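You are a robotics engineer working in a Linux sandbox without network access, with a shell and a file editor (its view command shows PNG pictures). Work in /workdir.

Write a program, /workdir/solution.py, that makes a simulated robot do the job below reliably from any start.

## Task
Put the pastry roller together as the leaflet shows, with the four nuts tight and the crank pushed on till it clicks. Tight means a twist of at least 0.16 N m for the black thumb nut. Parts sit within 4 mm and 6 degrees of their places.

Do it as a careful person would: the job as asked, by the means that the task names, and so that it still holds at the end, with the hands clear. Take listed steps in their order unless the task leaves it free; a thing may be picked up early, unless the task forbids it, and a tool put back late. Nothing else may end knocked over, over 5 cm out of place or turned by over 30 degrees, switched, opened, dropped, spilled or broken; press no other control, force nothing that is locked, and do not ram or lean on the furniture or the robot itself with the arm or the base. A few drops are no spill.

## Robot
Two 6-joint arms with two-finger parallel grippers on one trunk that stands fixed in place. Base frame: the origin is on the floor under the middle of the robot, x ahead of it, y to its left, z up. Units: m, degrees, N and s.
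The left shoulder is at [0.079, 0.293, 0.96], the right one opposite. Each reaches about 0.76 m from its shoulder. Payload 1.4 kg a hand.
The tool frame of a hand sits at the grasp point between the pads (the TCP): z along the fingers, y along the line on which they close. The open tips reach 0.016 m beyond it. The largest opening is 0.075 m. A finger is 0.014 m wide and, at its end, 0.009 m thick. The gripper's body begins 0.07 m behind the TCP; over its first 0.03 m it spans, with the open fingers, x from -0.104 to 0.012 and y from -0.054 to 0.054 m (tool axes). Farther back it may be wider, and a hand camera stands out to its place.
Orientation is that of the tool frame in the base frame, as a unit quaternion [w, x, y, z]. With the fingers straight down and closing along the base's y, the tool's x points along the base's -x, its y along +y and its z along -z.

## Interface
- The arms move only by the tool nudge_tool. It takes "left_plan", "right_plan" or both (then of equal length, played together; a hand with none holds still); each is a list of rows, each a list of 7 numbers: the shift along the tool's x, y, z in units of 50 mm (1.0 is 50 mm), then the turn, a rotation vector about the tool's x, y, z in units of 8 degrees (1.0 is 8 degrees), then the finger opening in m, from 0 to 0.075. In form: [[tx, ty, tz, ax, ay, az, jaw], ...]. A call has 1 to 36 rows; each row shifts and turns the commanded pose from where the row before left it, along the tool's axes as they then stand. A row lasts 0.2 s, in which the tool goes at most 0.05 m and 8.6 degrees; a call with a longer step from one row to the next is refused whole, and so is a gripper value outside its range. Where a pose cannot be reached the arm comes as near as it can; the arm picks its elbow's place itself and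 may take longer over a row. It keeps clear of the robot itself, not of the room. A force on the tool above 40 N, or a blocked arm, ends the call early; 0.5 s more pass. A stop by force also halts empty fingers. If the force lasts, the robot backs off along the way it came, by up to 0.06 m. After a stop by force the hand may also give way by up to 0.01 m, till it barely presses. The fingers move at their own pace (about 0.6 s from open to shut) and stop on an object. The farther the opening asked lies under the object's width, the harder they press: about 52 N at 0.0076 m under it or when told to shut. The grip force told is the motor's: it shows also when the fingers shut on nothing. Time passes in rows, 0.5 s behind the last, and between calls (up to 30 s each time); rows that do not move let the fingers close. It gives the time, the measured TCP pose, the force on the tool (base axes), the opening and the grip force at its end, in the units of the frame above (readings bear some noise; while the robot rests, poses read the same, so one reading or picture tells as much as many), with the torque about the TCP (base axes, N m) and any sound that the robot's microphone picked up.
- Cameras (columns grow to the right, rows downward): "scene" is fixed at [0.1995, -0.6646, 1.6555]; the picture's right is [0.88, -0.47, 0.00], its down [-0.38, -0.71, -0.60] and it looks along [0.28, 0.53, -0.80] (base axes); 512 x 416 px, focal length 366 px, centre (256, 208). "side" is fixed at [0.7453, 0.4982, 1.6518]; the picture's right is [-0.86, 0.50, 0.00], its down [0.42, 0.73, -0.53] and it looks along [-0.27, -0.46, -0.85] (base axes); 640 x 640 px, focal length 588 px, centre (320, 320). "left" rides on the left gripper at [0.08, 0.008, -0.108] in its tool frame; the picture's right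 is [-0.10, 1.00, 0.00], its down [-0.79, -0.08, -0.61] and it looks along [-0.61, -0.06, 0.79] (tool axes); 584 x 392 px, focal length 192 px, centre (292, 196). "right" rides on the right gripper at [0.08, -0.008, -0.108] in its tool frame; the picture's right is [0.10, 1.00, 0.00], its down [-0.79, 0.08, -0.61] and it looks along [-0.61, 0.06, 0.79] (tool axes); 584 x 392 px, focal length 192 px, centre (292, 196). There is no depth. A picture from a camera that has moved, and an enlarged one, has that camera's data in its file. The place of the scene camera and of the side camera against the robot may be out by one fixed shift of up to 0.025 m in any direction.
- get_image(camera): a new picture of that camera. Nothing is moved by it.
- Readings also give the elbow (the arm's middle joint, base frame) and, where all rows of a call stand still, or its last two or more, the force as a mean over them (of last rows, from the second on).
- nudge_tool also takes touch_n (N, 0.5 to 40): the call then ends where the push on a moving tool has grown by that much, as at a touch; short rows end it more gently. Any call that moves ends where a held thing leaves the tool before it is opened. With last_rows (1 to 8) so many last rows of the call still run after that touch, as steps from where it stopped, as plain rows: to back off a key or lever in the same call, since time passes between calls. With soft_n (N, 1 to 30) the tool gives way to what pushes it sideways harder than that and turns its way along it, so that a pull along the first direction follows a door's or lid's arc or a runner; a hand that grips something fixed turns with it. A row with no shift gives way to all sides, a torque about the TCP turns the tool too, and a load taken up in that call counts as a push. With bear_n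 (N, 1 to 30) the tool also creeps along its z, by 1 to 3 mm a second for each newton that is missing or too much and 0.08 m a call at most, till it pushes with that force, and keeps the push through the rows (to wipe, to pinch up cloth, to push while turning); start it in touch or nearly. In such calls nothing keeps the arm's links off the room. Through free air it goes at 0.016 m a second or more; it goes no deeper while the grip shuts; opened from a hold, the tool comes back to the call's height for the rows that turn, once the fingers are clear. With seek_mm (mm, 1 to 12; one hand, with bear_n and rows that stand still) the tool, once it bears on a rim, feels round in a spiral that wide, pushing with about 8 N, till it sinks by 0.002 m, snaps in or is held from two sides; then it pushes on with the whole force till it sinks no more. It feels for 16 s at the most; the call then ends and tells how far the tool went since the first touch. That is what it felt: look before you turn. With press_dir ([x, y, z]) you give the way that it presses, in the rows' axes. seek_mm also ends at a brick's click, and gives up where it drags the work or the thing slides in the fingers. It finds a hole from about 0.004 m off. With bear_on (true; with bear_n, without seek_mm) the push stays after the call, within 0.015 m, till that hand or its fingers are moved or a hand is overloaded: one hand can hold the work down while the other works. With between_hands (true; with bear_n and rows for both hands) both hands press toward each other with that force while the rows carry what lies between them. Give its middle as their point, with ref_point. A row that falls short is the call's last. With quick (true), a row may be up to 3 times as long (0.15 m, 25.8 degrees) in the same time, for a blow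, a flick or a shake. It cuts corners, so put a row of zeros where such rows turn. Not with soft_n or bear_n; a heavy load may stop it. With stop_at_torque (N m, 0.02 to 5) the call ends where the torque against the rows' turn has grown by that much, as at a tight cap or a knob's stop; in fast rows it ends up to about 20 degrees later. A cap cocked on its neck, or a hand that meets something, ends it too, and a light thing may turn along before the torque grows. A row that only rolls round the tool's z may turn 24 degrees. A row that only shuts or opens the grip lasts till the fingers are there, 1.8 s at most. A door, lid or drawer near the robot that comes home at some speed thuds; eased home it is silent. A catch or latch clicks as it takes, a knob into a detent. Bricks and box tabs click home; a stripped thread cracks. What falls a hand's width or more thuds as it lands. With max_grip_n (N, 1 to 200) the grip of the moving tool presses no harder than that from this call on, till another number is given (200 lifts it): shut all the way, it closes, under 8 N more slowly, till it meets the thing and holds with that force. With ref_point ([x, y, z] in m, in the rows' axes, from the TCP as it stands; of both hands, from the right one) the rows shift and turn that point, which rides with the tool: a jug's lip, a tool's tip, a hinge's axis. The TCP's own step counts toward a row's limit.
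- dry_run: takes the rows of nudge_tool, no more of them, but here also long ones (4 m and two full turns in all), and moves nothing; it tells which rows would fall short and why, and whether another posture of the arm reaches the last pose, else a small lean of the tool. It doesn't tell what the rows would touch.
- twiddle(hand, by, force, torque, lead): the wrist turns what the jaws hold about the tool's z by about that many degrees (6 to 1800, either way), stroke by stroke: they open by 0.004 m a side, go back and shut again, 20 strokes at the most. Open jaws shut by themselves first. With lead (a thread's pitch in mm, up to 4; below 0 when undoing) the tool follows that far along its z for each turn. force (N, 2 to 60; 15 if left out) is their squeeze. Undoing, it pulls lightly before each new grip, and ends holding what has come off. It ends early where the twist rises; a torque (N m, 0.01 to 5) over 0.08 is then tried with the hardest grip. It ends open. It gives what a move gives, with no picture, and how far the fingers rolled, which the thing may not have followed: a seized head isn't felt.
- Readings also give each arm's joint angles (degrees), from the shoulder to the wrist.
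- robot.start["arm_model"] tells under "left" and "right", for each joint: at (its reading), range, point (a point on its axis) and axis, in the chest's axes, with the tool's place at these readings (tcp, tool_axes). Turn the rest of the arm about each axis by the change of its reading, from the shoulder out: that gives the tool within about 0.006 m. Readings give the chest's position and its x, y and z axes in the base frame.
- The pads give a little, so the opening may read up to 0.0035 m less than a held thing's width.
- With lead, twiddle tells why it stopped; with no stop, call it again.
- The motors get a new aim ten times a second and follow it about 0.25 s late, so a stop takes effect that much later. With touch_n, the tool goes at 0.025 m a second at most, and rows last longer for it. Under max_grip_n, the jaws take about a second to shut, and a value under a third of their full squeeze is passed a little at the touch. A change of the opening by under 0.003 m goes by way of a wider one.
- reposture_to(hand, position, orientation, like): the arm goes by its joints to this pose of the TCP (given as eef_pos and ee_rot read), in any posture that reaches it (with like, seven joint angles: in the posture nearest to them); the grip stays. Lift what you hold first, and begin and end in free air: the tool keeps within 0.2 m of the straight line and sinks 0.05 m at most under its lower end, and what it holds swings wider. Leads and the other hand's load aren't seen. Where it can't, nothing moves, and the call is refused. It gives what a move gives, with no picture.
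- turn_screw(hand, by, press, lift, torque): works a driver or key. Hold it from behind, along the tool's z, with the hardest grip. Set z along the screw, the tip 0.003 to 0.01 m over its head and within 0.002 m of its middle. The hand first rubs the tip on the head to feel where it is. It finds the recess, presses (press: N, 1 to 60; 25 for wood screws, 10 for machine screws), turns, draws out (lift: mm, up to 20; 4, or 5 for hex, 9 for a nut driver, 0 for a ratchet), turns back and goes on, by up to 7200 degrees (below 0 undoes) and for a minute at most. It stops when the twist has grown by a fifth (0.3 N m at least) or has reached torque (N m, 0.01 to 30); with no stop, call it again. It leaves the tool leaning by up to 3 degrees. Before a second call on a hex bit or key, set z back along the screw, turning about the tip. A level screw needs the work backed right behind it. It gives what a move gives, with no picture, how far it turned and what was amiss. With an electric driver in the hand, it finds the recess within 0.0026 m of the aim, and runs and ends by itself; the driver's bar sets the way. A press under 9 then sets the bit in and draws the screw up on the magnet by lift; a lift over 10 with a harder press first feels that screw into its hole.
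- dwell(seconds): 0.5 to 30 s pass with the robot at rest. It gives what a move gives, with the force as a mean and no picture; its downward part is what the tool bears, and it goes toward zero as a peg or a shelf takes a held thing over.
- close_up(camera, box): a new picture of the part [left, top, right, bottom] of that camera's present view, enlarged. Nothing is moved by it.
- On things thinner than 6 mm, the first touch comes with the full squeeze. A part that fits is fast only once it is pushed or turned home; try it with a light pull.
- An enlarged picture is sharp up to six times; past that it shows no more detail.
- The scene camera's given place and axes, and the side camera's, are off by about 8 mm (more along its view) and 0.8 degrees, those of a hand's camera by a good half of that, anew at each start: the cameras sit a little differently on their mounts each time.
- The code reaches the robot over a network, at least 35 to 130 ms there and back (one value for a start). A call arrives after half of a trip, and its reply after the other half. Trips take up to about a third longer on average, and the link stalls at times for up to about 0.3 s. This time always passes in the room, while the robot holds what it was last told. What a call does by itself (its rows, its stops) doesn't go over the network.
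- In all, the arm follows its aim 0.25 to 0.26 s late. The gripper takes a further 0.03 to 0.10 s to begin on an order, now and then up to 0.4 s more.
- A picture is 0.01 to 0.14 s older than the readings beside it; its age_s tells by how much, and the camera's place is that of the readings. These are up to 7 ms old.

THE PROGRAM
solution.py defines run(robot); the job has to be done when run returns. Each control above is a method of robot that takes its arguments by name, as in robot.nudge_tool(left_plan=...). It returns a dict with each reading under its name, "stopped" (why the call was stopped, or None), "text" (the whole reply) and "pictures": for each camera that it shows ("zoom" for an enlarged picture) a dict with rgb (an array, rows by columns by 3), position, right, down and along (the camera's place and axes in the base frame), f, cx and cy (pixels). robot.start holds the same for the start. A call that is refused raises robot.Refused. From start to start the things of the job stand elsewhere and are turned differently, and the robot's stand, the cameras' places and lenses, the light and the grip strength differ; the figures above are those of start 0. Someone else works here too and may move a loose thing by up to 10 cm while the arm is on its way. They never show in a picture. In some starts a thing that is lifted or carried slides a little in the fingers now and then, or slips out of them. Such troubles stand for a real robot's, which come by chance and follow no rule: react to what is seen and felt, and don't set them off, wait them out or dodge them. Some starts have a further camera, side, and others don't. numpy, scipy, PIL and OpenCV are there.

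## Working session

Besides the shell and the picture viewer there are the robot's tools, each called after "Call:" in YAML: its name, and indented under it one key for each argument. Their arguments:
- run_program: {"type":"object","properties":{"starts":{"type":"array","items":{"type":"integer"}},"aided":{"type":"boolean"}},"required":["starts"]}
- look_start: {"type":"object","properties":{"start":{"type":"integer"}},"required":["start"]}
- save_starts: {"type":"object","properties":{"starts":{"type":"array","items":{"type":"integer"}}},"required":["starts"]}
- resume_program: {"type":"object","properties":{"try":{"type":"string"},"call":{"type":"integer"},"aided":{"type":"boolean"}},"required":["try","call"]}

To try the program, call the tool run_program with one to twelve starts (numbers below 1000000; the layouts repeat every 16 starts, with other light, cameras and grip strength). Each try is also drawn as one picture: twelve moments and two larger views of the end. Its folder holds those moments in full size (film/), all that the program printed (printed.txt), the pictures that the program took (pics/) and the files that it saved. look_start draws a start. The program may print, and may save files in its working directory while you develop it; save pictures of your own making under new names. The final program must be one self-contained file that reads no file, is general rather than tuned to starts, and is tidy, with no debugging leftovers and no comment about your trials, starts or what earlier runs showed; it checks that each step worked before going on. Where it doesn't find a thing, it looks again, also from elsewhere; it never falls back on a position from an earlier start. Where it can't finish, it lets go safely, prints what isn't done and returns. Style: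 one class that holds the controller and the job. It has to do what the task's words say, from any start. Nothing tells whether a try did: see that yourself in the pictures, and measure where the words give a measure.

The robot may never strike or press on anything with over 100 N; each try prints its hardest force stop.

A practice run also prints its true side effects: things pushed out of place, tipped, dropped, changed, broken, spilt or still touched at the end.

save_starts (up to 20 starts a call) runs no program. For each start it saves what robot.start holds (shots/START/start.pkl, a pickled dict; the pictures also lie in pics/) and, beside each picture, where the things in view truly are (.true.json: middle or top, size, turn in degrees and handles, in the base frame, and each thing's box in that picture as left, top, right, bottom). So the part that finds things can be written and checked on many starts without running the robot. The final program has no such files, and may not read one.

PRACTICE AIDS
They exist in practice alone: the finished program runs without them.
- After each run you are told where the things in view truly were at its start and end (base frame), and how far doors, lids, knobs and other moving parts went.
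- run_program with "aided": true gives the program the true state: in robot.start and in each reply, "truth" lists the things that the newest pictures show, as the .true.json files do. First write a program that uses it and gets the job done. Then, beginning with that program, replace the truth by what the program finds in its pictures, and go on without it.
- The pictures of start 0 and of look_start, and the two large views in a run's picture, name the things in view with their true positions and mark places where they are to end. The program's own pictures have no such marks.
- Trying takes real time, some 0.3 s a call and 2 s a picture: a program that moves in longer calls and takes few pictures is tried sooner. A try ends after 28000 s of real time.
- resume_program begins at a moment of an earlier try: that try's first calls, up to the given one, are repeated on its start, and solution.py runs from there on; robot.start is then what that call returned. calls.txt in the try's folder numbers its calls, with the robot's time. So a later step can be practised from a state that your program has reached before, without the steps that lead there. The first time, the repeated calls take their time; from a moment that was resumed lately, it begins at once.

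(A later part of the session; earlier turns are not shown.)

```bash
cd /workdir && cat src/e_plan.py src/f_act.py
```

```text
    # -------------------------------------------------------------------------------- planning

    def rate(self, arm, tools, gaps, floors, costs, relief, moves=LIFT, drop=0.0, closing=None):
        """Chooses from each row of tool poses the cheapest, counting reach and clearance in.

        The moves have to be within reach as well.  Gives the costs (infinite where none will do),
        the columns, and how much higher than its pose the tool has to stop (up to the drop).
        """
        size = tools.shape[:2]
        gaps, floors, costs = (np.broadcast_to(a, size).copy() for a in (gaps, floors, costs))
        tips = (tools[..., 2, :] @ [0, 0, 16 * MM, 1] - np.abs(tools[..., 2, 0]) * 7 * MM
                - np.abs(tools[..., 2, 1]) * (gaps / 2 + 5 * MM)) - floors - 2.4 * MM
        live = np.nonzero(np.isfinite(costs) & (tools[..., 2, 2] < -0.5) & (tips > -drop))
        room = np.zeros(size)
        for part in zip(*(np.array_split(index, 1 + len(index) // 20000) for index in live)):
            room[part] = leeway(self.joints(arm, moves[:, None] @ tools[part])).min(0)
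        costs += np.where(room > 2, 4 * ramp(room, 14, 2), np.inf) + 3 * ramp(tips, 4.6 * MM, 0)
        costs += 5 * np.arccos(np.clip(-tools[..., 2, 2], -1, 1)) ** 2
        best = Record(costs=np.full(size[0], np.inf), columns=np.zeros(size[0], int),
                      lifts=np.zeros(size[0]))
        order, width = np.argsort(costs), 50 if size[0] == 1 else 1
        level = moves[:2][moves[:2, 2, 3] < MM]
        for first in range(0, min(size[1], 40 * width), width):
            rows, ranks = np.nonzero(np.take_along_axis(costs, order[:, first:first + width], 1)
                                     < best.costs[:, None] - (first > 4 * width) * 3)
            columns = order[rows, first + ranks]
            q = self.joints(arm, level[:, None] @ tools[rows, columns])
            lifts = np.maximum(self.shortfall(arm, relief, q, gaps[rows, columns]).max(0),
                               -tips[rows, columns, None]).clip(0)
            if closing is not None:
                fingers = hand_skin(closing.widths[columns])[:, len(PALM_SKIN):]
                lifts = np.maximum(lifts, self.sunk(closing.relief, act(
                    tools[rows, columns], fingers))[:, [0, 0, 1, 1]])
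            totals = (costs[rows, columns][:, None] + [7, 2, 0.6, 0]
                      + np.where(lifts > drop, np.inf, lifts / 0.006))
            for row, column, total, lift in zip(rows, columns, totals, lifts):
                if total.min() < best.costs[row]:
                    best.costs[row], best.columns[row] = total.min(), column
                    best.lifts[row] = lift[total.argmin()]
        return best

    def rate_places(self, arm, kind, places, hold, relief):
        """For each of the holds: the best of the places to put a part."""
        return self.rate(arm, places.poses @ hold.poses[:, None], hold.widths[:, None] + 9 * MM,
                         act(places.poses, SHAPES[kind].corners)[..., 2].min(1),
                         places.costs + hold.costs[:, None], relief, places.moves, places.drop)

    def plan_pick(self, arm, thing, places, relief, near=None):
        """The cheapest grasp by which the arm can take a thing and put it to one of the places;
        preferably near a given pose."""
        poses = thing.pose @ spins(thing.kind)
        hold = holds(thing.kind, poses)
        onward = self.rate_places(arm, thing.kind, places, hold, relief).costs
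        # A far part may have to be taken askew; the closing fingers then turn it.
        askew = len(poses) == 1
        spin, index, yaw, roll, room = grid(
            np.arange(len(poses)), np.flatnonzero(np.isfinite(onward)),
            (0, 15, -15, 30, -30, 45, -45) if askew else [0],
            (0, 8, -8, 16, -16, 24, -24) if askew or thing.kind == "nut" else [0], (12 * MM, 20 * MM))
        if not len(index):
            return Record(cost=np.inf)
        pads = poses[spin] @ hold.poses[index] @ shift(z=PAD)
        centres = shift(*origin(pads).T)
        tilts = twist(np.c_[np.zeros((len(roll), 3)), unit(np.cross(EZ, pads[:, :3, 1])) * roll[:, None]])
        tools = centres @ turn(Z, yaw) @ tilts @ inv(centres) @ pads @ shift(z=-PAD)
        gaps = np.minimum(0.075, hold.widths[index] / np.cos(np.radians(yaw)) + room
                          + 0.02 * np.tan(np.radians(np.abs(yaw) + np.abs(roll) / 2)))
        costs = onward[index] + np.abs(yaw) / 5 + np.abs(roll) / 2 - room / 0.008
        eyes = origin(tools @ arm.mount) + HOVER
        costs += 8 * hidden(TRUNK.planes[:1], centre_of(thing), eyes)
        if near is not None:
            distance, angle = apart(near, tools)
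            costs += np.minimum(3, distance / 0.01 + angle / 10)
        closing = Record(relief=self.relief(-1, thing) + 2.5 * MM * thing.misses, widths=hold.widths[index])
        best = self.rate(arm, tools[None], gaps, act(thing.pose, thing.body.corners)[:, 2].min(),
                         costs, relief, closing=closing)
        k = best.columns[0]
        return Record(cost=best.costs[0], arm=arm, thing=thing, places=places, tool=tools[k],
                      gap=gaps[k], width=hold.widths[index[k]], skew=abs(yaw[k]) + abs(roll[k]),
                      grip=inv(spins(thing.kind)[spin[k]] @ hold.poses[index[k]]))

    def plan_place(self, arm, places):
        """The pose in which to let go of the load, at the cheapest of the places, or None."""
        hold = Record(poses=inv(arm.grip)[None], widths=np.array([arm.width]), costs=np.zeros(1))
        best = self.rate_places(arm, arm.load.kind, places, hold, self.relief(floor=-1))
        if np.isfinite(best.costs[0]):
            return shift(z=best.lifts[0]) @ places.poses[best.columns[0]]

    def places_of(self, seat):
        moves = shift(*np.outer(seat.way_in, [0, 1]))
        if seat.kind == "nut":
            moves = np.r_[moves, seat.pose @ turn(Z, [40, -40]) @ inv(seat.pose)]
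        return Record(poses=self.base.pose @ seat.poses, costs=np.zeros(len(seat.poses)),
                      moves=self.base.pose @ moves @ inv(self.base.pose), drop=seat.drop)

    def stands(self, thing, places, relief):
        """Free places on the table from which a thing is a step nearer to its places."""
        kind, ways = thing.kind, rests(thing.kind)
        present = max(ways, key=lambda way: abs(way[0][2, :3] @ thing.pose[2, :3] + 0.01))[1]
        rest, turns = max((way for way in ways if way[1] < max(present, 1)), key=lambda way: way[1])
        x, y, yaw = grid(np.arange(0.22, 0.6, 0.015), np.arange(-0.6, 0.6, 0.015),
                         np.arange(0, 360, 15) if kind != "nut" or turns else [0])
        poses = shift(x, y, self.ground(x, y)) @ turn(Z, yaw) @ rest
        points = act(poses, thing.body.skin[::max(1, len(thing.body.skin) // 50)])
        i, j = np.moveaxis(((points[..., :2] - MAP_CORNER) / CELL + 0.5).astype(int), -1, 0)
        costs = np.where((self.level[i, j] & (relief[i, j, 2] < self.table())).all(1), 0, np.inf)
        costs += 2 * (relief[i, j, 3] > self.table()).any(1)
        for end in (thing.pose, places.poses[0]):
            costs += 2 * (norm(origin(poses - end)[:, :2], axis=1) / 0.3) ** 2
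        chosen = np.argsort(costs - self.dice.gumbel(0, 2.5, len(costs)))[:200]
        poses, costs = poses[chosen], costs[chosen] + 6 * thing.regrasps
        if not turns:
            hold, onward = holds(kind, rest @ spins(kind)), []
            tools = (poses[:, None, None] @ spins(kind)[::2, None] @ hold.poses).reshape(len(poses), -1, 4, 4)
            for arm in self.arms:
                ahead = self.rate_places(arm, kind, places, hold, relief).costs
                onward.append(self.rate(arm, tools, np.resize(hold.widths, tools.shape[1]) + 0.02,
                                        self.table(), np.resize(ahead, tools.shape[1]), relief).costs)
            costs = costs + np.min(onward, 0)
        best = np.argsort(costs)[:len(costs) // (2 if len(spins(kind)) > 1 else 1)]
        poses = (poses[best, None] @ spins(kind)).reshape(-1, 4, 4)
        return Record(poses=poses, costs=np.repeat(costs[best], len(spins(kind))), moves=LIFT,
                      drop=8 * MM)

    def ground(self, x, y):
        """The height of the table, or of a tray's floor."""
        points, heights = np.c_[x, y, 0 * x], self.table() + 0 * x
        for tray in self.loose("tray"):
            within = (np.abs(act(inv(tray.pose), points)) < TRAY * MM)[:, :2].all(1)
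            heights = heights + TRAY_FLOOR * MM * within
        return heights

    def plan_fetch(self, things, places):
        """The best grasp of any of the things, for their places or else for a stand on the way."""
        relief = self.relief(floor=-1)
        plans = [self.plan_pick(arm, thing, places, relief) for thing in things for arm in self.arms]
        if min(plan.cost for plan in plans) > DETOUR:
            for thing in things:
                stands = self.stands(thing, places, relief)
                plans += [self.plan_pick(arm, thing, stands, relief) for arm in self.arms]
        return min(plans, key=lambda plan: plan.cost)

    # ---------------------------------------------------------------------- picking and placing

    def footing(self, thing):
        """How far a thing's lowest point is believed to be above the ground."""
        foot = act(thing.pose, thing.body.corners)[:, 2].min() - 2 * MM * ("roller" in thing.kind)
        return foot - self.ground(*thing.pose[:2, 3:])[0]

    def sight(self, thing, picture):
        """Measures a loose thing anew; tells whether the picture shows it there."""
        pose, middle, blocks = thing.pose, thing.body.skin.mean(0), self.blocks(thing)
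        if thing.astray:
            found = locate(thing.body, pose, picture, spread(5, 5, pose, middle), blocks)
        else:
            pose = shift(z=-self.footing(thing)) @ pose
            found = locate(thing.body, pose, picture, spread(
                np.array([5, 5, 2]), np.array([1.5, 1.5, 3]), pose, middle), blocks)
        if found.merit > FOUND and found.share > 0.25:
            thing.pose = found.pose
        if found.share > 0.6:
            thing.missing = thing.pose is not found.pose
        return thing.pose is found.pose

    def sight_around(self, thing, picture):
        """Measures the loose things next to a thing in the same picture."""
        for other in self.loose(*KIT, "long roller", "tray"):
            nearest = norm(act(other.pose, other.body.skin) - origin(thing.pose), axis=1).min()
            if other is thing or nearest > 0.08:
                continue
            if other.kind != "tray":
                self.sight(other, picture)
                continue
            other.pose[2, 3] = self.table() + np.clip(self.footing(thing), -3 * MM, 3 * MM)
            doubt = spread(np.array([4, 4, 0.01]), np.array([0.01, 0.01, 0.7]), other.pose)
            found = fit(other.body, other.pose, [picture], doubt, (4, 2.5, 1.5, 0.8), self.blocks(other))
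            if found.score > 0.5:
                other.pose = found.pose

    def holding(self, arm):
        return arm.load is not None and arm.gap > max(arm.width - 4 * MM, 0.6 * MM)

    def inspect(self, arm, slide=1.0):
        """Measures how the load sits in the hand."""
        load = arm.load
        load.pose = self.pose(arm) @ arm.grip
        picture = self.photo_of(arm, act(load.pose, load.body.corners), 0.012)
        for slide in (slide, 2.5) if self.holding(arm) else ():
            doubt = spread(np.array([4 * slide, 0.8, 4 * slide]), np.array([1.5, 6 * slide, 1.5]),
                           arm.grip, act(inv(arm.grip), [PAD * EZ])[0])
            found = locate(load.body, load.pose, picture, doubt, self.blocks(load))
            if found.merit > (FOUND if slide > 2 else SURE):
                arm.grip, load.pose = inv(picture.tool) @ found.pose, found.pose
                return
        raise Setback(f"the {load.kind} does not sit in the hand as it should")

    def go(self, arm, tool):
        if not self.travel(arm, self.reach(arm, tool[None])[0]):
            raise Setback("the arm did not get to where it had to go")

    @staticmethod
    def is_far(thing):
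        return min(norm((origin(thing.pose) - shoulder)[:2]) for shoulder in SHOULDER.values()) > 0.6

    def hover_by(self, arm, thing, tool):
        """Hovers over a grasp and measures the thing and its neighbours, from farther off if the
        view is blocked."""
        for offset in (HOVER, (0.03, 0, 0.1)):
            self.go(arm, shift(*offset) @ tool)
            picture = self.photo_of(arm, act(thing.pose, thing.body.corners), 0.05)
            if self.sight(thing, picture):
                self.sight_around(thing, picture)
                if offset is not HOVER:
                    self.go(arm, shift(*HOVER) @ tool)
                return
            if thing.missing:
                break
        raise Setback(f"the {thing.kind} is not where it was", thing)

    def approach(self, things, places):
        """Hovers over one of the things; gives a grasp that suits what the camera sees there."""
        plan = self.plan_fetch(things, places)
        for _ in range(4):
            if plan.cost > STRAIN and self.is_far(things[0]):
                self.drag(things[0])
                plan = self.plan_fetch(things, places)
            if np.isinf(plan.cost):
                break
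            arm, thing, hover = plan.arm, plan.thing, plan.tool
            self.set_jaws(arm, plan.gap)
            self.hover_by(arm, thing, hover)
            plan = self.plan_pick(arm, thing, plan.places, self.relief(floor=-1), hover)
            if np.isinf(plan.cost):
                plan = self.plan_fetch([thing], places)
            elif np.all(np.array(apart(hover, plan.tool)) < (0.02, 17)):
                return plan
        raise Setback(f"no grasp for the {things[0].kind} is within reach")

    def pick(self, plan):
        arm, goal = plan.arm, plan.tool
        if abs(plan.gap - arm.jaw) > 3 * MM:
            self.set_jaws(arm, plan.gap)
        self.settle(arm, shift(*HOVER * 0.7) @ goal, 2.5 * MM, EZ, tries=3)
        self.glide(arm, goal, 0.012)
        if miss(self.pose(arm), goal) < 9 * MM:
            self.settle(arm, goal, 1.6 * MM, tries=1)
        if miss(self.pose(arm), goal) < 5 * MM:
            self.set_jaws(arm, 0)
        arm.load, arm.grip, arm.width = plan.thing, plan.grip, plan.width
        if not self.holding(arm) or arm.gap > plan.width + 1.2 * MM:
            arm.load = None
            self.set_jaws(arm, plan.gap)
            self.glide(arm, shift(*HOVER) @ goal)
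            plan.thing.misses += 1
            raise Setback(f"the fingers did not close on the {plan.thing.kind}", plan.thing)
        self.glide(arm, shift(*HOVER) @ goal)
        self.inspect(arm)
        plan.thing.misses = 0

    def release(self, arm, way_out):
        self.set_jaws(arm, min(0.075, arm.gap + 10 * MM))
        arm.load.pose, arm.load = self.pose(arm) @ arm.grip, None
        self.glide(arm, shift(*way_out) @ self.pose(arm))

    def set_down(self, arm, places):
        """Puts the load on a free spot, from where it is best taken to the places."""
        thing = arm.load
        thing.pose = self.pose(arm) @ arm.grip
        pose = self.plan_place(arm, self.stands(thing, places, self.relief(floor=-1)))
        if pose is None:
            raise Setback(f"there is no room to put the {thing.kind} down")
        self.go(arm, shift(*HOVER) @ pose @ inv(arm.grip))
        self.glide(arm, pose @ inv(arm.grip), 0.012)
        self.release(arm, HOVER)
        thing.pose, thing.astray, thing.regrasps = pose, False, thing.regrasps + 1
        if not self.sight(thing, self.photo_of(arm, act(pose, thing.body.corners), 0.03)):
            thing.missing = True

    def fetch(self, seat):
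        """Takes a part for the seat, by way of a stand if need be; gives the arm that holds it."""
        things = self.loose(seat.kind)
        for _ in range(4):
            things = [thing for thing in things if not thing.missing] or things
            if things[0].missing:
                self.refind(things[0])
            plan = self.approach(things, self.places_of(seat))
            self.pick(plan)
            arm, things = plan.arm, [plan.thing]
            if self.plan_place(arm, self.places_of(seat)) is not None:
                return arm
            self.set_down(arm, self.places_of(seat))
        raise Setback(f"the {seat.kind} cannot be brought to its place")

    # -------------------------------------------------------------------------------- building

    def view_machine(self, arm):
        """Measures the load and the base; gives a picture, and the base's pose as the hand has to
        take it in this posture."""
        if arm.load is not None:
            self.inspect(arm, 0.5)
        picture = self.photo_of(arm, act(self.base.pose, self.base.body.corners), 0.005)
        base = self.sight_base([picture])
        if base is None and in_view(picture, act(self.base.pose, self.base.body.skin)).mean() > 0.2:
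            raise Setback("the base is not where it was", self.base)
        return self.register(picture), self.base.pose if base is None else base

    def align(self, arm, local, within, way):
        """Brings the load to a pose in the base's frame; gives the base's pose for this posture."""
        for _ in range(4):
            _, base = self.view_machine(arm)
            goal, way_now = base @ local @ inv(arm.grip), base[:3, :3] @ way
            if miss(self.pose(arm), goal, way_now) < 1.3 * within:
                break
            self.settle(arm, goal, within, way_now)
        return base

    def hover_over(self, arm, seat):
        """Takes the load to the start of its way in; gives its pose there and the one in which to
        let go, both in the base's frame."""
        local = inv(self.base.pose) @ self.plan_place(arm, self.places_of(seat))
        above = shift(*(seat.way_in - origin(local - seat.pose)).clip(0)) @ local
        self.go(arm, self.base.pose @ shift(z=0.008) @ above @ inv(arm.grip))
        return above, local

    def fingertips(self, thing, point, moves=LIFT):
        """The arm and the pose with which shut fingers best touch a thing at a point."""
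        yaw, pitch, roll = grid(np.arange(-180, 180, 15), np.arange(-45, 46, 7.5), np.arange(-48, 49, 8))
        tools = shift(*point) @ hanging(yaw, pitch, roll) @ shift(z=-17 * MM)
        relief, plans = self.relief(-1, thing), []
        for arm in self.arms:
            effort = np.abs(self.joints(arm, tools) - arm.q).max(1) / 20 + np.abs(roll) / 10
            plans.append((self.rate(arm, tools[None], 0, self.table(), effort, relief, moves), arm))
        best, arm = min(plans, key=lambda plan: plan[0].costs[0])
        if np.isinf(best.costs[0]):
            raise Setback(f"the {thing.kind} is out of reach")
        self.set_jaws(arm, 0)
        return arm, tools[best.columns[0]]

    def press(self, thing, local):
        """Pushes down on a part with shut fingers, as far as a point in the base's frame."""
        arm, tool = self.fingertips(thing, act(self.base.pose, [local])[0])
        above, below = shift(z=np.array([0.04, -0.012])) @ inv(self.base.pose) @ tool
        self.go(arm, self.base.pose @ above)
        _, base = self.view_machine(arm)
        self.settle(arm, base @ above, 1.5 * MM, EZ)
        self.glide(arm, base @ below, 0.01, rest=1)
        self.glide(arm, base @ above, start=base @ below)
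        self.set_jaws(arm, 0.05)

    def drag(self, thing):
        """Draws a part that lies too far for a grasp nearer, with shut fingers on top of it."""
        points = act(thing.pose, thing.body.skin)
        top = points[points[:, 2] > points[:, 2].max() - 1.5 * MM]
        spot = act(inv(thing.pose), [top[norm(top - top.mean(0), axis=1).argmin()]])
        arm, tool = self.fingertips(thing, act(thing.pose, spot)[0])
        before = act(thing.pose, spot)[0]
        self.hover_by(arm, thing, tool)
        tool = shift(*act(thing.pose, spot)[0] - before) @ tool
        pull = shift(*0.09 * unit((SHOULDER[arm.name] - origin(tool)) * [1, 1, 0]))
        self.glide(arm, shift(z=0.015) @ tool)
        self.settle(arm, shift(z=0.01) @ tool, 2 * MM, tries=2)
        tools = shift(z=np.array([0.01, -0.006, -0.006, 0.04])) @ [tool, tool, pull @ tool, pull @ tool]
        self.follow(arm, np.concatenate([self.straight(arm, *leg) for leg in zip(tools, tools[1:])]), 0.008)
        self.set_jaws(arm, 0.05)
        thing.pose = pull @ thing.pose
        self.refind(thing)

    def onlooker(self, point):
        """An arm whose camera has a point of the machine in view."""
        arm = min(self.arms, key=lambda arm: norm(origin(self.pose(arm)) - point))
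        if norm(origin(self.pose(arm)) - point) > 0.18:
            arm = self.nearer_arm(point)
            self.look_at(arm, point, 0.28)
        return arm

    def seating(self, thing, seat):
        """Finds a part on the base, at its seat or stuck above it; gives its offset from there."""
        place = origin(self.base.pose @ seat.pose)
        doubt = spread(1.5, np.array([6 if seat.kind == "crank" else 1.5, 1.5, 1.5]))
        arm, postures = self.onlooker(place), []
        for _ in range(3):
            if postures:
                self.look_at(arm, place, 0.26, postures)
            picture, base = self.view_machine(arm)
            fits = [locate(thing.body, pose, picture, doubt, self.blocks(thing))
                    for pose in base @ seat.landings]
            best = max(fits, key=lambda found: found.merit + 0.12 * (found is fits[0]))
            if best.merit > FOUND:
                thing.pose = self.base.pose @ inv(base) @ best.pose
                return untwist(inv(base @ seat.pose) @ best.pose)
            postures.append(arm.q)
        raise Setback(f"the {thing.kind} is not on the base", thing)

    def enter(self, arm, seat):
        """Takes the load a little way into its seat; if it meets the rim, again with a wobble.

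        Gives the tool's pose there, and the one in which to let go.
        """
        above, local = self.hover_over(arm, seat)
        way, axes = unit(seat.way_in), turn(Y, 90 * (seat.kind == "crank"))
        if "roller" in seat.kind:
            above = shift(z=0.026) @ local
        start, end = origin(np.array([above, local]) - seat.pose) @ way
        distances = np.r_[np.linspace(start, seat.rim - 2 * MM, 6)[1:],
                          np.linspace(seat.rim - 2 * MM, seat.rim - 7 * MM, 60), seat.rim - 13 * MM]
        for wobble in np.array([0, 3, 3, 4, 5, 5]) * MM:
            base = self.align(arm, above, (1.7 if seat.kind in FRAMES else 1) * MM + wobble / 4, way)
            steps = shift(z=np.maximum(distances, end) - start)
            steps[5:-1] = steps[5:-1] @ spiral(wobble, 60, 5)
            poses = base @ axes @ steps @ inv(axes) @ above
            tools = poses @ inv(arm.grip)
            self.follow(arm, np.r_[[arm.q], self.joints(arm, tools)], 0.003 if wobble else 0.006)
            if origin(self.pose(arm) @ arm.grip - poses[-1]) @ base[:3, :3] @ way < 5 * MM:
                return tools[-1], base @ local @ inv(arm.grip)
            self.glide(arm, base @ above @ inv(arm.grip), start=tools[-1])
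        raise Setback(f"the {seat.kind} does not go in")

    def insert(self, arm, seat):
        """Lowers the load to its seat and lets go."""
        entered, seated = self.enter(arm, seat)
        self.glide(arm, seated, 0.012, start=entered)
        top = self.base.pose @ shift(*seat.way_in) @ seat.pose
        self.release(arm, max(0.03, origin(top - seated @ arm.grip)[Z]) * EZ)

    def confirm(self, thing, seat):
        """Makes sure that a part sits at its place; a block that sticks is pressed home."""
        for _ in range(4):
            offset = self.seating(thing, seat)
            if seat.kind not in BLOCKS or offset[Z] < 3.5 * MM:
                break
            self.press(thing, origin(seat.pose) + thing.body.corners[:, Z].max() * EZ)
        if norm(offset[:3]) > 3.8 * MM or norm(offset[4:]) > 5:
            raise Setback(f"the {thing.kind} does not sit at its place", thing)
```

```bash
cd /workdir && cat src/g_nut.py src/h_crank.py src/i_job.py dev/wrap.py dev/off.py dev/L
```

```text
    # ------------------------------------------------------------------------------------ nuts

    def stroke(self, arm, nut, pose, grips):
        """The longest clockwise turn of a nut about a pose in the base's frame that the arm can
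        make with one of the grips; gives the nut's poses along it, and the grip."""
        poses = pose @ turn(Z, np.arange(360, -360, -STROKE_STEP))
        tools = self.base.pose @ poses @ inv(grips)[:, None]
        q = self.joints(arm, tools)
        free = np.minimum(leeway(q), leeway(self.joints(arm, shift(z=0.01) @ tools))) > 2
        free[free] = self.clearance(arm, self.relief(without=nut), q[free], NUT_GAP) > 0
        lengths = np.zeros(free.shape, int)
        for k in range(len(poses)):
            lengths[:, k] = np.minimum(STROKE // STROKE_STEP, lengths[:, k - 1] + 1) * free[:, k]
        worth = lengths * grips[:, 2, 2, None] ** 4
        row, end = np.unravel_index(worth.argmax(), worth.shape)
        return poses[end + 1 - lengths[row, end]:end + 1], grips[row]

    def start_nut(self, arm, seat):
        """Turns the nut on its stud with a slight wobble, till a light pull shows that the thread
        has caught."""
        nut, up = arm.load, shift(*seat.way_in)
        for wobble in np.array([2, 3, 3, 4, 4]) * MM:
            poses, _ = self.stroke(arm, nut, shift(z=0.008) @ seat.pose, arm.grip[None])
            if len(poses) * STROKE_STEP < 45:
                break
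            poses = shift(z=-0.008) @ poses
            self.go(arm, self.base.pose @ shift(z=0.008) @ up @ poses[0] @ inv(arm.grip))
            base = self.align(arm, up @ poses[0], 1 * MM, EZ)
            tools = base @ shift(z=2 * MM) @ spiral(wobble, len(poses)) @ poses @ inv(arm.grip)
            self.glide(arm, tools[0], 0.005)
            self.follow(arm, self.joints(arm, tools), len(poses) * 0.24 * MM)
            pulled = base @ up @ poses[-1] @ inv(arm.grip)
            self.glide(arm, pulled, 0.005, start=tools[-1], rest=1)
            if self.holding(arm) and origin(pulled - self.pose(arm))[2] > 3.5 * MM:
                self.glide(arm, shift(z=-0.009) @ pulled, 0.005, start=pulled)
                return self.release(arm, 0.03 * EZ)
        raise Setback("the nut does not catch the thread")

    def turn_nut(self, arm, tools):
        """Plays a stroke; gives how far it got, and whether the nut is tight."""
        path = self.joints(arm, tools)
        if self.follow(arm, path, stop_at_torque=0.25):
            return len(path), False
        first = norm(path - arm.q, axis=1).argmin()
        for k in range(first, min(first + 15, len(path) - 1)):
            self.follow(arm, path[k:k + 2], rest=2)
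            if self.reply[arm.name + "_torque"][Z] > TIGHT:
                return k + 2, True
        return min(first + 16, len(path)), False

    def tighten(self, nut, seat):
        """Runs a nut down its stud, stroke by stroke, till it takes a firm twist."""
        height = np.clip(self.seating(nut, seat)[Z], 0, 0.009)
        pitches = np.array([0, 10, -10, 20, -20, 30, -30])
        grips = inv(shift(z=12.5 * MM) @ hanging(0, pitches) @ shift(z=-PAD))
        plans = [(*self.stroke(arm, nut, nut.seat, grips), arm) for arm in self.arms]
        poses, grip, arm = max(plans, key=lambda plan: len(plan[0]) - 50 * norm(
            origin(self.pose(plan[2]) - nut.pose)))
        if len(poses) * STROKE_STEP < 30:
            raise Setback("the nut cannot be turned from here")
        tools = poses @ inv(grip)
        self.set_jaws(arm, NUT_GAP)
        self.go(arm, self.base.pose @ shift(z=0.04) @ tools[0])
        _, base = self.view_machine(arm)
        self.settle(arm, base @ shift(z=0.028) @ tools[0], 3 * MM, EZ, tries=2)
        self.glide(arm, base @ shift(z=height) @ tools[0], 0.012)
        tight, turned = False, 0
        while not tight and turned < 11 * 360:
            stroke = base @ shift(z=max(0, height - turned * THREAD / 360)) @ tools
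            self.settle(arm, stroke[0], 2.5 * MM, tries=2)
            self.set_jaws(arm, 0)
            count, tight = self.turn_nut(arm, stroke) if arm.gap > 0.024 else (0, False)
            self.set_jaws(arm, NUT_GAP)
            if not count:
                break
            turned += count * STROKE_STEP
            if not tight:
                self.follow(arm, np.r_[[arm.q], self.joints(arm, stroke[count - 1::-1])], rest=1)
        self.glide(arm, shift(z=0.04) @ self.pose(arm))
        down = self.seating(nut, seat)[Z] < 4 * MM
        if turned >= 11 * 360 and not down:
            nut.misses += 1
            raise Setback("the nut does not run down its stud", nut)
        if not (tight and down):
            raise Setback("the nut is not tight")

    # ----------------------------------------------------------------------------------- crank

    def push_crank(self, arm, start):
        """Pushes along the shaft, ever harder, till a click is heard; gives the last aim."""
        step = shift(*self.base.pose[:3, X] * -6 * MM)
        for _ in range(8):
            if self.clicked or not self.glide(arm, step @ start, 0.004, start, rest=1):
                break
            start = step @ start
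        return start

    def start_crank(self, arm, seat):
        """Slides the crank on the shaft and pushes it home; the roller is then drawn back to the
        middle of its play."""
        self.clicked = False
        entered, seated = self.enter(arm, seat)
        self.glide(arm, seated, 0.006, self.push_crank(arm, entered), rest=1)
        self.release(arm, HOVER)

    def click_crank(self, crank, seat):
        """Makes sure that the crank is on; if it has not clicked, the finger tips push its hub."""
        spot = origin(self.base.pose @ seat.pose @ shift(0.04))
        for _ in range(3):
            self.look_at(self.nearer_arm(spot), spot, 0.26)
            offset = self.seating(crank, seat)
            if self.clicked:
                return
            behind = origin(self.base.pose @ seat.pose @ shift(offset[X] + 0.036, 0, -0.006))
            moves = shift(*np.array([np.zeros(3), HOVER, -0.025 * self.base.pose[:3, X]]).T)
            arm, tool = self.fingertips(crank, behind, moves)
            self.go(arm, shift(*HOVER) @ tool)
            self.settle(arm, tool, 2 * MM)
            self.glide(arm, tool, start=self.push_crank(arm, tool))
            self.glide(arm, shift(*HOVER) @ tool)
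        raise Setback("the crank does not click")

    # --------------------------------------------------------------------------------- the job

    def back_off(self, arm):
        """Lifts the hand straight up till it is clear of everything."""
        for _ in range(5):
            if self.clearance(arm, self.relief(), arm.q, arm.gap, self.load_skin(arm)) > 1:
                break
            self.glide(arm, shift(z=0.03) @ self.pose(arm))

    def recover(self, setback, seat):
        """Gets back to empty hands and a true picture of the workplace."""
        if setback.thing is not None:
            setback.thing.missing, setback.thing.seat = True, None
        for arm in self.arms:
            if arm.load is not None and not self.holding(arm):
                arm.load.pose, arm.load.missing = self.pose(arm) @ arm.grip, True
                arm.load = None
            self.back_off(arm)
        if self.base.missing:
            self.find_base(self.nearer_arm(origin(self.base.pose)))
        for arm in self.arms:
            if arm.load is not None:
                self.set_down(arm, self.places_of(seat))
        place = self.base.pose @ seat.pose
        for thing in self.loose(seat.kind):
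            if thing.missing:
                self.refind(thing, self.base.pose @ seat.landings)
                offset = np.abs(origin(inv(place) @ thing.pose))
                on_studs = seat.kind in (*BLOCKS, "nut") and offset[:2].max() < 5 * MM
                if (on_studs or offset.max() < 3 * MM) and not thing.misses:
                    thing.seat = seat.pose

    def install(self, seat):
        """Puts a part on the machine, unless it is there already, and makes it fast."""
        begin, finish = {"nut": (self.start_nut, self.tighten),
                         "crank": (self.start_crank, self.click_crank)}.get(
                             seat.kind, (self.insert, self.confirm))
        thing = next((t for t in self.things if t.seat is seat.pose), None)
        if thing is None:
            arm = self.fetch(seat)
            thing = arm.load
            begin(arm, seat)
            thing.seat = seat.pose
        finish(thing, seat)
        thing.home, thing.pose = True, self.base.pose @ thing.seat

    def persist(self, seat):
        """Installs a part, and begins anew after each setback."""
        setback = None
        for _ in range(6):
            try:
                if setback:
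                    self.recover(setback, seat)
                return self.install(seat)
            except Setback as error:
                setback = error
        raise setback

    def retire(self):
        """Puts down what the hands hold, and takes them away from the machine."""
        for arm in self.arms:
            self.back_off(arm)
            if self.holding(arm):
                try:
                    self.set_down(arm, self.places_of(
                        next(seat for seat in LEAFLET if seat.kind == arm.load.kind)))
                except Setback:
                    self.glide(arm, shift(z=-0.25) @ self.pose(arm), touch_n=8)
                    self.release(arm, HOVER)
        for arm in self.arms:
            self.drive(arm, self.rest_joints(arm), self.relief())

    def work(self):
        """Does the whole job, or says what is left of it."""
        steps = list(LEAFLET)
        try:
            self.calibrate()
            self.survey()
            while steps:
                self.persist(steps[0])
                del steps[0]
        except (Setback, self.robot.Refused) as error:
            print(f"Stopped because {error}. Not fitted:", ", ".join(step.kind for step in steps))
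        self.retire()


# ===== development wrapper =====
import pickle, time, traceback
np.set_printoptions(linewidth=200, suppress=True, precision=2)
_LOG = open('log.txt', 'w', buffering=1)
def S6(x): return np.round(np.r_[x[:3]*1e3, x[3:]], 1)
def P6(T): return np.round(np.r_[T[:3,3]*1e3, np.degrees(np.arctan2(T[1,0],T[0,0])), np.degrees(np.arccos(np.clip(T[2,2],-1,1)))], 1)
class Spy:
    def __init__(s, r): s._r=r; s.start=r.start; s.Refused=r.Refused; s.n=0; s.truth=r.start.get('truth'); s.t=r.start.get('t',0); s.last=None
    def __getattr__(s, name):
        f=getattr(s._r,name)
        def call(**k):
            s.n+=1; r=f(**k); s.last=r; s.t=r.get('t',s.t)
            if r.get('truth') is not None and r.get('pictures'): s.truth=r['truth']
            if r.get('stopped'): log('   STOPPED', name, r['stopped'])
            for key in r:
                if 'out of reach' in key or 'sound' in key or 'heard' in key: log('   NOTE', key, r[key])
            return r
        return call
SPY=[None]
def log(*a): print('[%d %.0f]'%(SPY[0].n, SPY[0].t), *a, file=_LOG)
_fit=fit; LASTFIT=[]
def fit(body, pose, pictures, covariance, widths, blocks=None, mean=None):
    f=_fit(body,pose,pictures,covariance,widths,blocks,mean); LASTFIT.append((body,f,pictures,blocks,pose)); del LASTFIT[:-18]; return f
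_locate=locate; LASTLOC=[None]; LASTLOCS=[]
def locate(body,pose,picture,*a,**k):
    f=_locate(body,pose,picture,*a,**k); f.picture=picture; LASTLOC[0]=f; LASTLOCS.append(f); del LASTLOCS[:-12]; return f
def overlay(picture, items, name):
    im=np.ascontiguousarray(picture.rgb[:,:,::-1])
    for body,pose,blocks,col in items:
        pts=act(pose,outline(body,pose,picture)[0]); pts=pts[in_view(picture,pts,blocks)]
        for u in project(picture,pts): cv2.circle(im,(int(u[0]*16),int(u[1]*16)),8,col,-1,cv2.LINE_AA,4)
    cv2.imwrite(name,im,[cv2.IMWRITE_JPEG_QUALITY,88])
class Dev(Assembler):
    def __init__(s, robot):
        SPY[0]=Spy(robot); s.shots=[]; s.small=[]; super().__init__(SPY[0])
    def photo(s, arm, box=None):
        p=super().photo(arm,box); p.n=SPY[0].n; p.truth=SPY[0].truth; open('shots.txt','a').write('%d\n'%p.n)
        s.shots.append(dict(n=p.n,arm=arm.name,q=p.q,gap=p.gap,f=p.f,centre=p.centre,pose=p.pose,tool=p.tool,white=p.white,truth=p.truth,box=box)); return p
    def calibrate_mount(s, arm):
        m=arm.mount.copy(); ok=super().calibrate_mount(arm); log('mount',arm.name,ok,S6(untwist(m@inv(arm.mount))),'score %.2f'%max(f[1].score for f in LASTFIT[-18:]),arm.white); return ok
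    def sight_base(s, pictures, *a, **k):
        b=s.base_pose(s.state); r=super().sight_base(pictures,*a,**k); body,f,_,blocks,_=LASTFIT[-1]
        log('base',pictures[0].arm.name,'pic',pictures[0].n,'score %.2f share %.2f'%(f.score,f.share),'innov',S6(untwist(inv(b)@f.pose)),'->',s.state[-4:]*[1e3,1e3,1e3,1],'' if r is not None else 'FAILED')
        if r is None or f.score<.5: overlay(pictures[0],[(body,f.pose,blocks,(255,0,255))],'o%04d_base.jpg'%pictures[0].n)
        return r
    def sight(s, thing, picture, *a, **k):
        b=thing.pose; r=super().sight(thing,picture,*a,**k); f=LASTLOC[0]
        log('sight',thing.kind,'pic',picture.n,'merit %.2f score %.2f share %.2f'%(f.merit,f.score,f.share),'moved',S6(untwist(inv(b)@f.pose)),'' if r else 'FAILED')
        picture.items=getattr(picture,'items',[])+[(thing.body,f.pose,s.blocks(thing),(255,0,255) if r else (0,0,255))]
        overlay(picture,picture.items,'o%04d_sight.jpg'%picture.n); return r
    def sight_around(s, thing, picture):
        super().sight_around(thing,picture); overlay(picture,picture.items+[(t.body,t.pose,None,(255,255,0)) for t in s.loose('tray')],'o%04d_sight.jpg'%picture.n)
    def inspect(s, arm, *a, **k):
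        g=arm.grip; r=False
        try: super().inspect(arm,*a,**k); r=True
        finally:
            f=LASTLOC[0]; picture=f.picture
            log('inspect' if s.holding(arm) else 'EMPTY',arm.load.kind,'pic',picture.n,'merit %.2f score %.2f share %.2f gap %.1f'%(f.merit,f.score,f.share,arm.gap*1e3),'moved',S6(untwist(inv(picture.tool)@f.pose@inv(g))),'' if r else 'FAILED')
            overlay(picture,[(arm.load.body,f.pose,None,(255,0,255))],'o%04d_hand.jpg'%picture.n)
    def pick(s, plan):
        log('PICK',plan.thing.kind,plan.arm.name,'cost %.1f skew %d gap %.0f'%(plan.cost,plan.skew,plan.gap*1e3),'tool',P6(plan.tool),'grip',S6(untwist(inv(plan.grip)))[:3]); super().pick(plan)
    def seating(s, thing, seat, *a):
        del LASTLOCS[:]
        try: r=super().seating(thing,seat,*a); log('SEATED',thing.kind,S6(r),'merits',np.array([f.merit for f in LASTLOCS])); return r
        finally:
            if LASTLOCS: f=max(LASTLOCS,key=lambda f:f.merit); p=f.picture; overlay(p,[(thing.body,f.pose,s.blocks(thing),(255,0,255))],'o%04d_seat.jpg'%p.n)
    def recover(s, e, seat):
        log('SETBACK',e); print('[%d]'%SPY[0].n,e); s.dump('back%d.pkl'%SPY[0].n); super().recover(e,seat)
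    def drag(s, thing):
        log('DRAG',thing.kind); super().drag(thing)
    def set_jaws(s, arm, opening, **k):
        r=super().set_jaws(arm,opening,**k)
        if opening==0: log('  shut %.1f'%(arm.gap*1e3))
        return r
    def refind(s, thing, *a):
        p=thing.pose; super().refind(thing,*a); log('REFIND',thing.kind,P6(p),'->',P6(thing.pose),'missing' if thing.missing else '')
    def search(s, kind, count, pictures, *a, **k):
        r=super().search(kind,count,pictures,*a,**k); log('search',kind,len(pictures),*['%s %.2f'%(P6(t.pose),t.merit) for t in r]); return r
    def turn_nut(s, arm, tools):
        r=super().turn_nut(arm,tools); log('  stroke',len(tools),r,'T',s.reply[arm.name+'_torque'],'F',s.reply[arm.name+'_contact_force'],'gap %.1f'%(arm.gap*1e3)); return r
    def install(s, seat):
        k=[x is seat for x in LEAFLET].index(True); log('STEP',k,seat.kind); super().install(seat); s.dump('s%d.pkl'%(k+1)); log('DUMP',k+1)
    def push_crank(s, arm, start):
        r=super().push_crank(arm,start); log('PUSH',s.clicked,'%.0f mm'%(apart(start,r)[0]*1e3),'F',s.base.pose[:3,:3].T@s.reply[arm.name+'_contact_force']); return r
    def release(s, arm, way):
        log('  release',arm.load.kind,P6(inv(s.base.pose)@s.pose(arm)@arm.grip)); super().release(arm,way)
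    def enter(s, arm, seat):
        s.entering=True
        try: return super().enter(arm,seat)
        finally: s.entering=False
    def view_machine(s, arm):
        r=super().view_machine(arm); s.seen=r[1]; return r
    def follow(s, arm, path, *a, **k):
        r=super().follow(arm,path,*a,**k)
        if getattr(s,'entering',0) and len(path)==67:
            log('  ENTER',r,'aim',P6(inv(s.seen)@s.pose(arm,path[-1])@arm.grip),'at',P6(inv(s.seen)@s.pose(arm)@arm.grip),'F',s.seen[:3,:3].T@s.reply[arm.name+'_contact_force'])
        return r
    def glide(s, arm, goal, *a, **k):
        r=super().glide(arm,goal,*a,**k)
        if not r or miss(s.pose(arm),goal)>5*MM: log('    glide',r,'off',S6(np.r_[origin(s.pose(arm)-goal),untwist(inv(goal)@s.pose(arm))[3:]]),'F',s.reply[arm.name+'_contact_force'])
        return r
    def survey(s):
        super().survey()
        for t in s.things: log('thing',t.kind,P6(t.pose),'%.2f'%getattr(t,'merit',0),'%.2f'%getattr(t,'stub',0))
        s.dump('s0.pkl'); log('DUMP',0)
    def press(s, *a):
        log('PRESS'); super().press(*a)
    def settle(s, arm, goal, *a, **k):
        n=SPY[0].n; e=S6(untwist(inv(goal)@s.pose(arm))); super().settle(arm,goal,*a,**k); log('  settle',SPY[0].n-n,e,'->',S6(untwist(inv(goal)@s.pose(arm))))
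    def send(s, arm, aims, **k):
        a0,q0=arm.aim,arm.q; r=super().send(arm,aims,**k)
        open('joints.txt','a').write(' '.join(['%d %d %d %d %d'%(SPY[0].n,arm.name=='right',r,arm.load is not None,len(aims))]+['%.3f'%v for v in np.r_[a0,q0,arm.aim,arm.q,arm.way,arm.stickiness]])+'\n'); return r
    def drive(s, arm, goal, relief):
        ok=super().drive(arm,goal,relief)
        if not ok: log('drive failed',arm.name,arm.q,goal)
        return ok
    def dump(s, name='state.pkl', **more):
        pickle.dump(dict(state=s.state,doubt=s.doubt,arms=[dict(vars(a),load=None if a.load is None else [t is a.load for t in s.things].index(True)) for a in s.arms],things=[{k:v for k,v in vars(t).items() if k!='body'} for t in s.things],shots=s.shots,far=s.far,level=s.level,**more),open(name,'wb'))
    def restore(s, name):
        d=pickle.load(open(name,'rb')); s.state,s.doubt=d['state'],d['doubt']; s.far=d.get('far',.62); s.level=d.get('level')
        s.things=[Record(**{'home':t['seat'] is not None,'misses':0,'regrasps':0,'astray':False,'missing':False,**t},body=SHAPES[t['kind']]) for t in d['things']]; s.base=s.things[0]
        for t in s.things:
            if t.seat is not None: t.seat=min([x for x in LEAFLET if x.kind==t.kind],key=lambda x:norm(origin(x.pose-t.seat))).pose
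        s.arms=[Record(**a) for a in d['arms']]
        for a in s.arms:
            if not hasattr(a,'stickiness'): a.stickiness=np.full(6,.9)
            if not hasattr(a,'f'): a.f=[x['f'] for x in d['shots'] if x['arm']==a.name][0]; a.size=(584,392)
        for a in s.arms: a.load=None if a.load is None else s.things[a.load]
        return d
import sys,pickle,glob,time; sys.path[:0]=['dev','.']
from core import *
import core
from mont import mont
np.set_printoptions(linewidth=200,suppress=True,precision=2)
def S6(x): return np.round(np.r_[x[:3]*1e3, x[3:]], 1)
def P6(T): return np.round(np.r_[T[:3,3]*1e3, np.degrees(np.arctan2(T[1,0],T[0,0])), np.degrees(np.arccos(np.clip(T[2,2],-1,1)))], 1)
class Fake:
    def __init__(s): s.start=pickle.load(open('shots/0/start.pkl','rb'))
def load(run,name='state.pkl'):
    d=pickle.load(open(f'runs/{run}/{name}','rb')); s=Assembler(Fake()); s.state,s.doubt=d['state'],d['doubt']
    s.things=[Record(**{'home':t['seat'] is not None,'misses':0,'regrasps':0,'astray':False,'missing':False,**t},body=SHAPES[t['kind']]) for t in d['things']]
    for t in s.things:
        if t.seat is not None: t.seat=min([x for x in LEAFLET if x.kind==t.kind],key=lambda x:norm(origin(x.pose-t.seat))).pose
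    if s.things: s.base=s.things[0]
    s.arms=[Record(**a) for a in d['arms']]
    for a in s.arms: a.load=None if a.load is None else s.things[a.load]
    for a in s.arms:
        if not hasattr(a,'f'): a.f=[x['f'] for x in d['shots'] if x['arm']==a.name][0]; a.size=(584,392)
    s.far=d.get('far',.62); s.level=d.get('level')
    s.d=d; s.run=run; return s
def surveyed(run):
    s=load(run); s.things=[Record(**t,body=SHAPES[t['kind']]) for t in pickle.load(open(f'runs/{run}/things.pkl','rb'))]; s.base=s.things[0]; s.surveyed=True
    for t in sorted([t for t in s.things if t.kind=='short roller'],key=lambda t:t.pose[0,3])[:1]: t.kind='long roller'; t.body=SHAPES[t.kind]
    s.map_level_ground([pic(s,n) for n in s.d['survey']]); return s
def pic(s,n,asis=False):
    sh=[x for x in s.d['shots'] if x['n']==n][0]; fs=sorted([f for f in glob.glob(f'runs/{s.run}/pics/*.png') if '/000_' not in f],key=lambda f:int(f.split('/')[-1].split('_')[0])); fs=fs[-len(open(f'runs/{s.run}/shots.txt').readlines()):] if glob.glob(f'runs/{s.run}/shots.txt') else fs; rgb=cv2.imread(fs[[x['n'] for x in s.d['shots']].index(n)])[:,:,::-1].copy()
    arm=[a for a in s.arms if a.name==sh['arm']][0]
    p=Record(arm=arm,q=sh['q'],gap=sh['gap'],rgb=rgb,f=sh['f'],white=arm.white,centre=sh['centre'],colours=None,smooth=cv2.GaussianBlur(rgb.astype(np.float32),(0,0),.7),truth=sh['truth'],n=n)
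    s.register(p)
    if asis: p.blocks=p.blocks@p.tool@inv(sh['tool']); p.pose,p.tool=sh['pose'],sh['tool']
    return p
def overlay(picture,items,scale=1,im=None):
    if im is None: im=cv2.resize(picture.rgb[:,:,::-1],None,fx=scale,fy=scale,interpolation=cv2.INTER_CUBIC)
    for body,pose,col,*bl in items:
        pts=act(pose,outline(body,pose,picture)[0]); pts=pts[in_view(picture,pts,*bl)]
        for u in (project(picture,pts)+.5)*scale-.5: cv2.circle(im,(int(u[0]*16),int(u[1]*16)),8,col,-1,cv2.LINE_AA,4)
    return im
#!/bin/bash
# L run from to [extra grep -v]
awk -F'[][ ]' -v a=$2 -v b=$3 '$2>=a && $2<=b' /workdir/runs/$1/log.txt | grep -v -E "${4:-XXXX}" | sed -E 's/  +/ /g; s/\[ /[/g' | cut -c1-170
```

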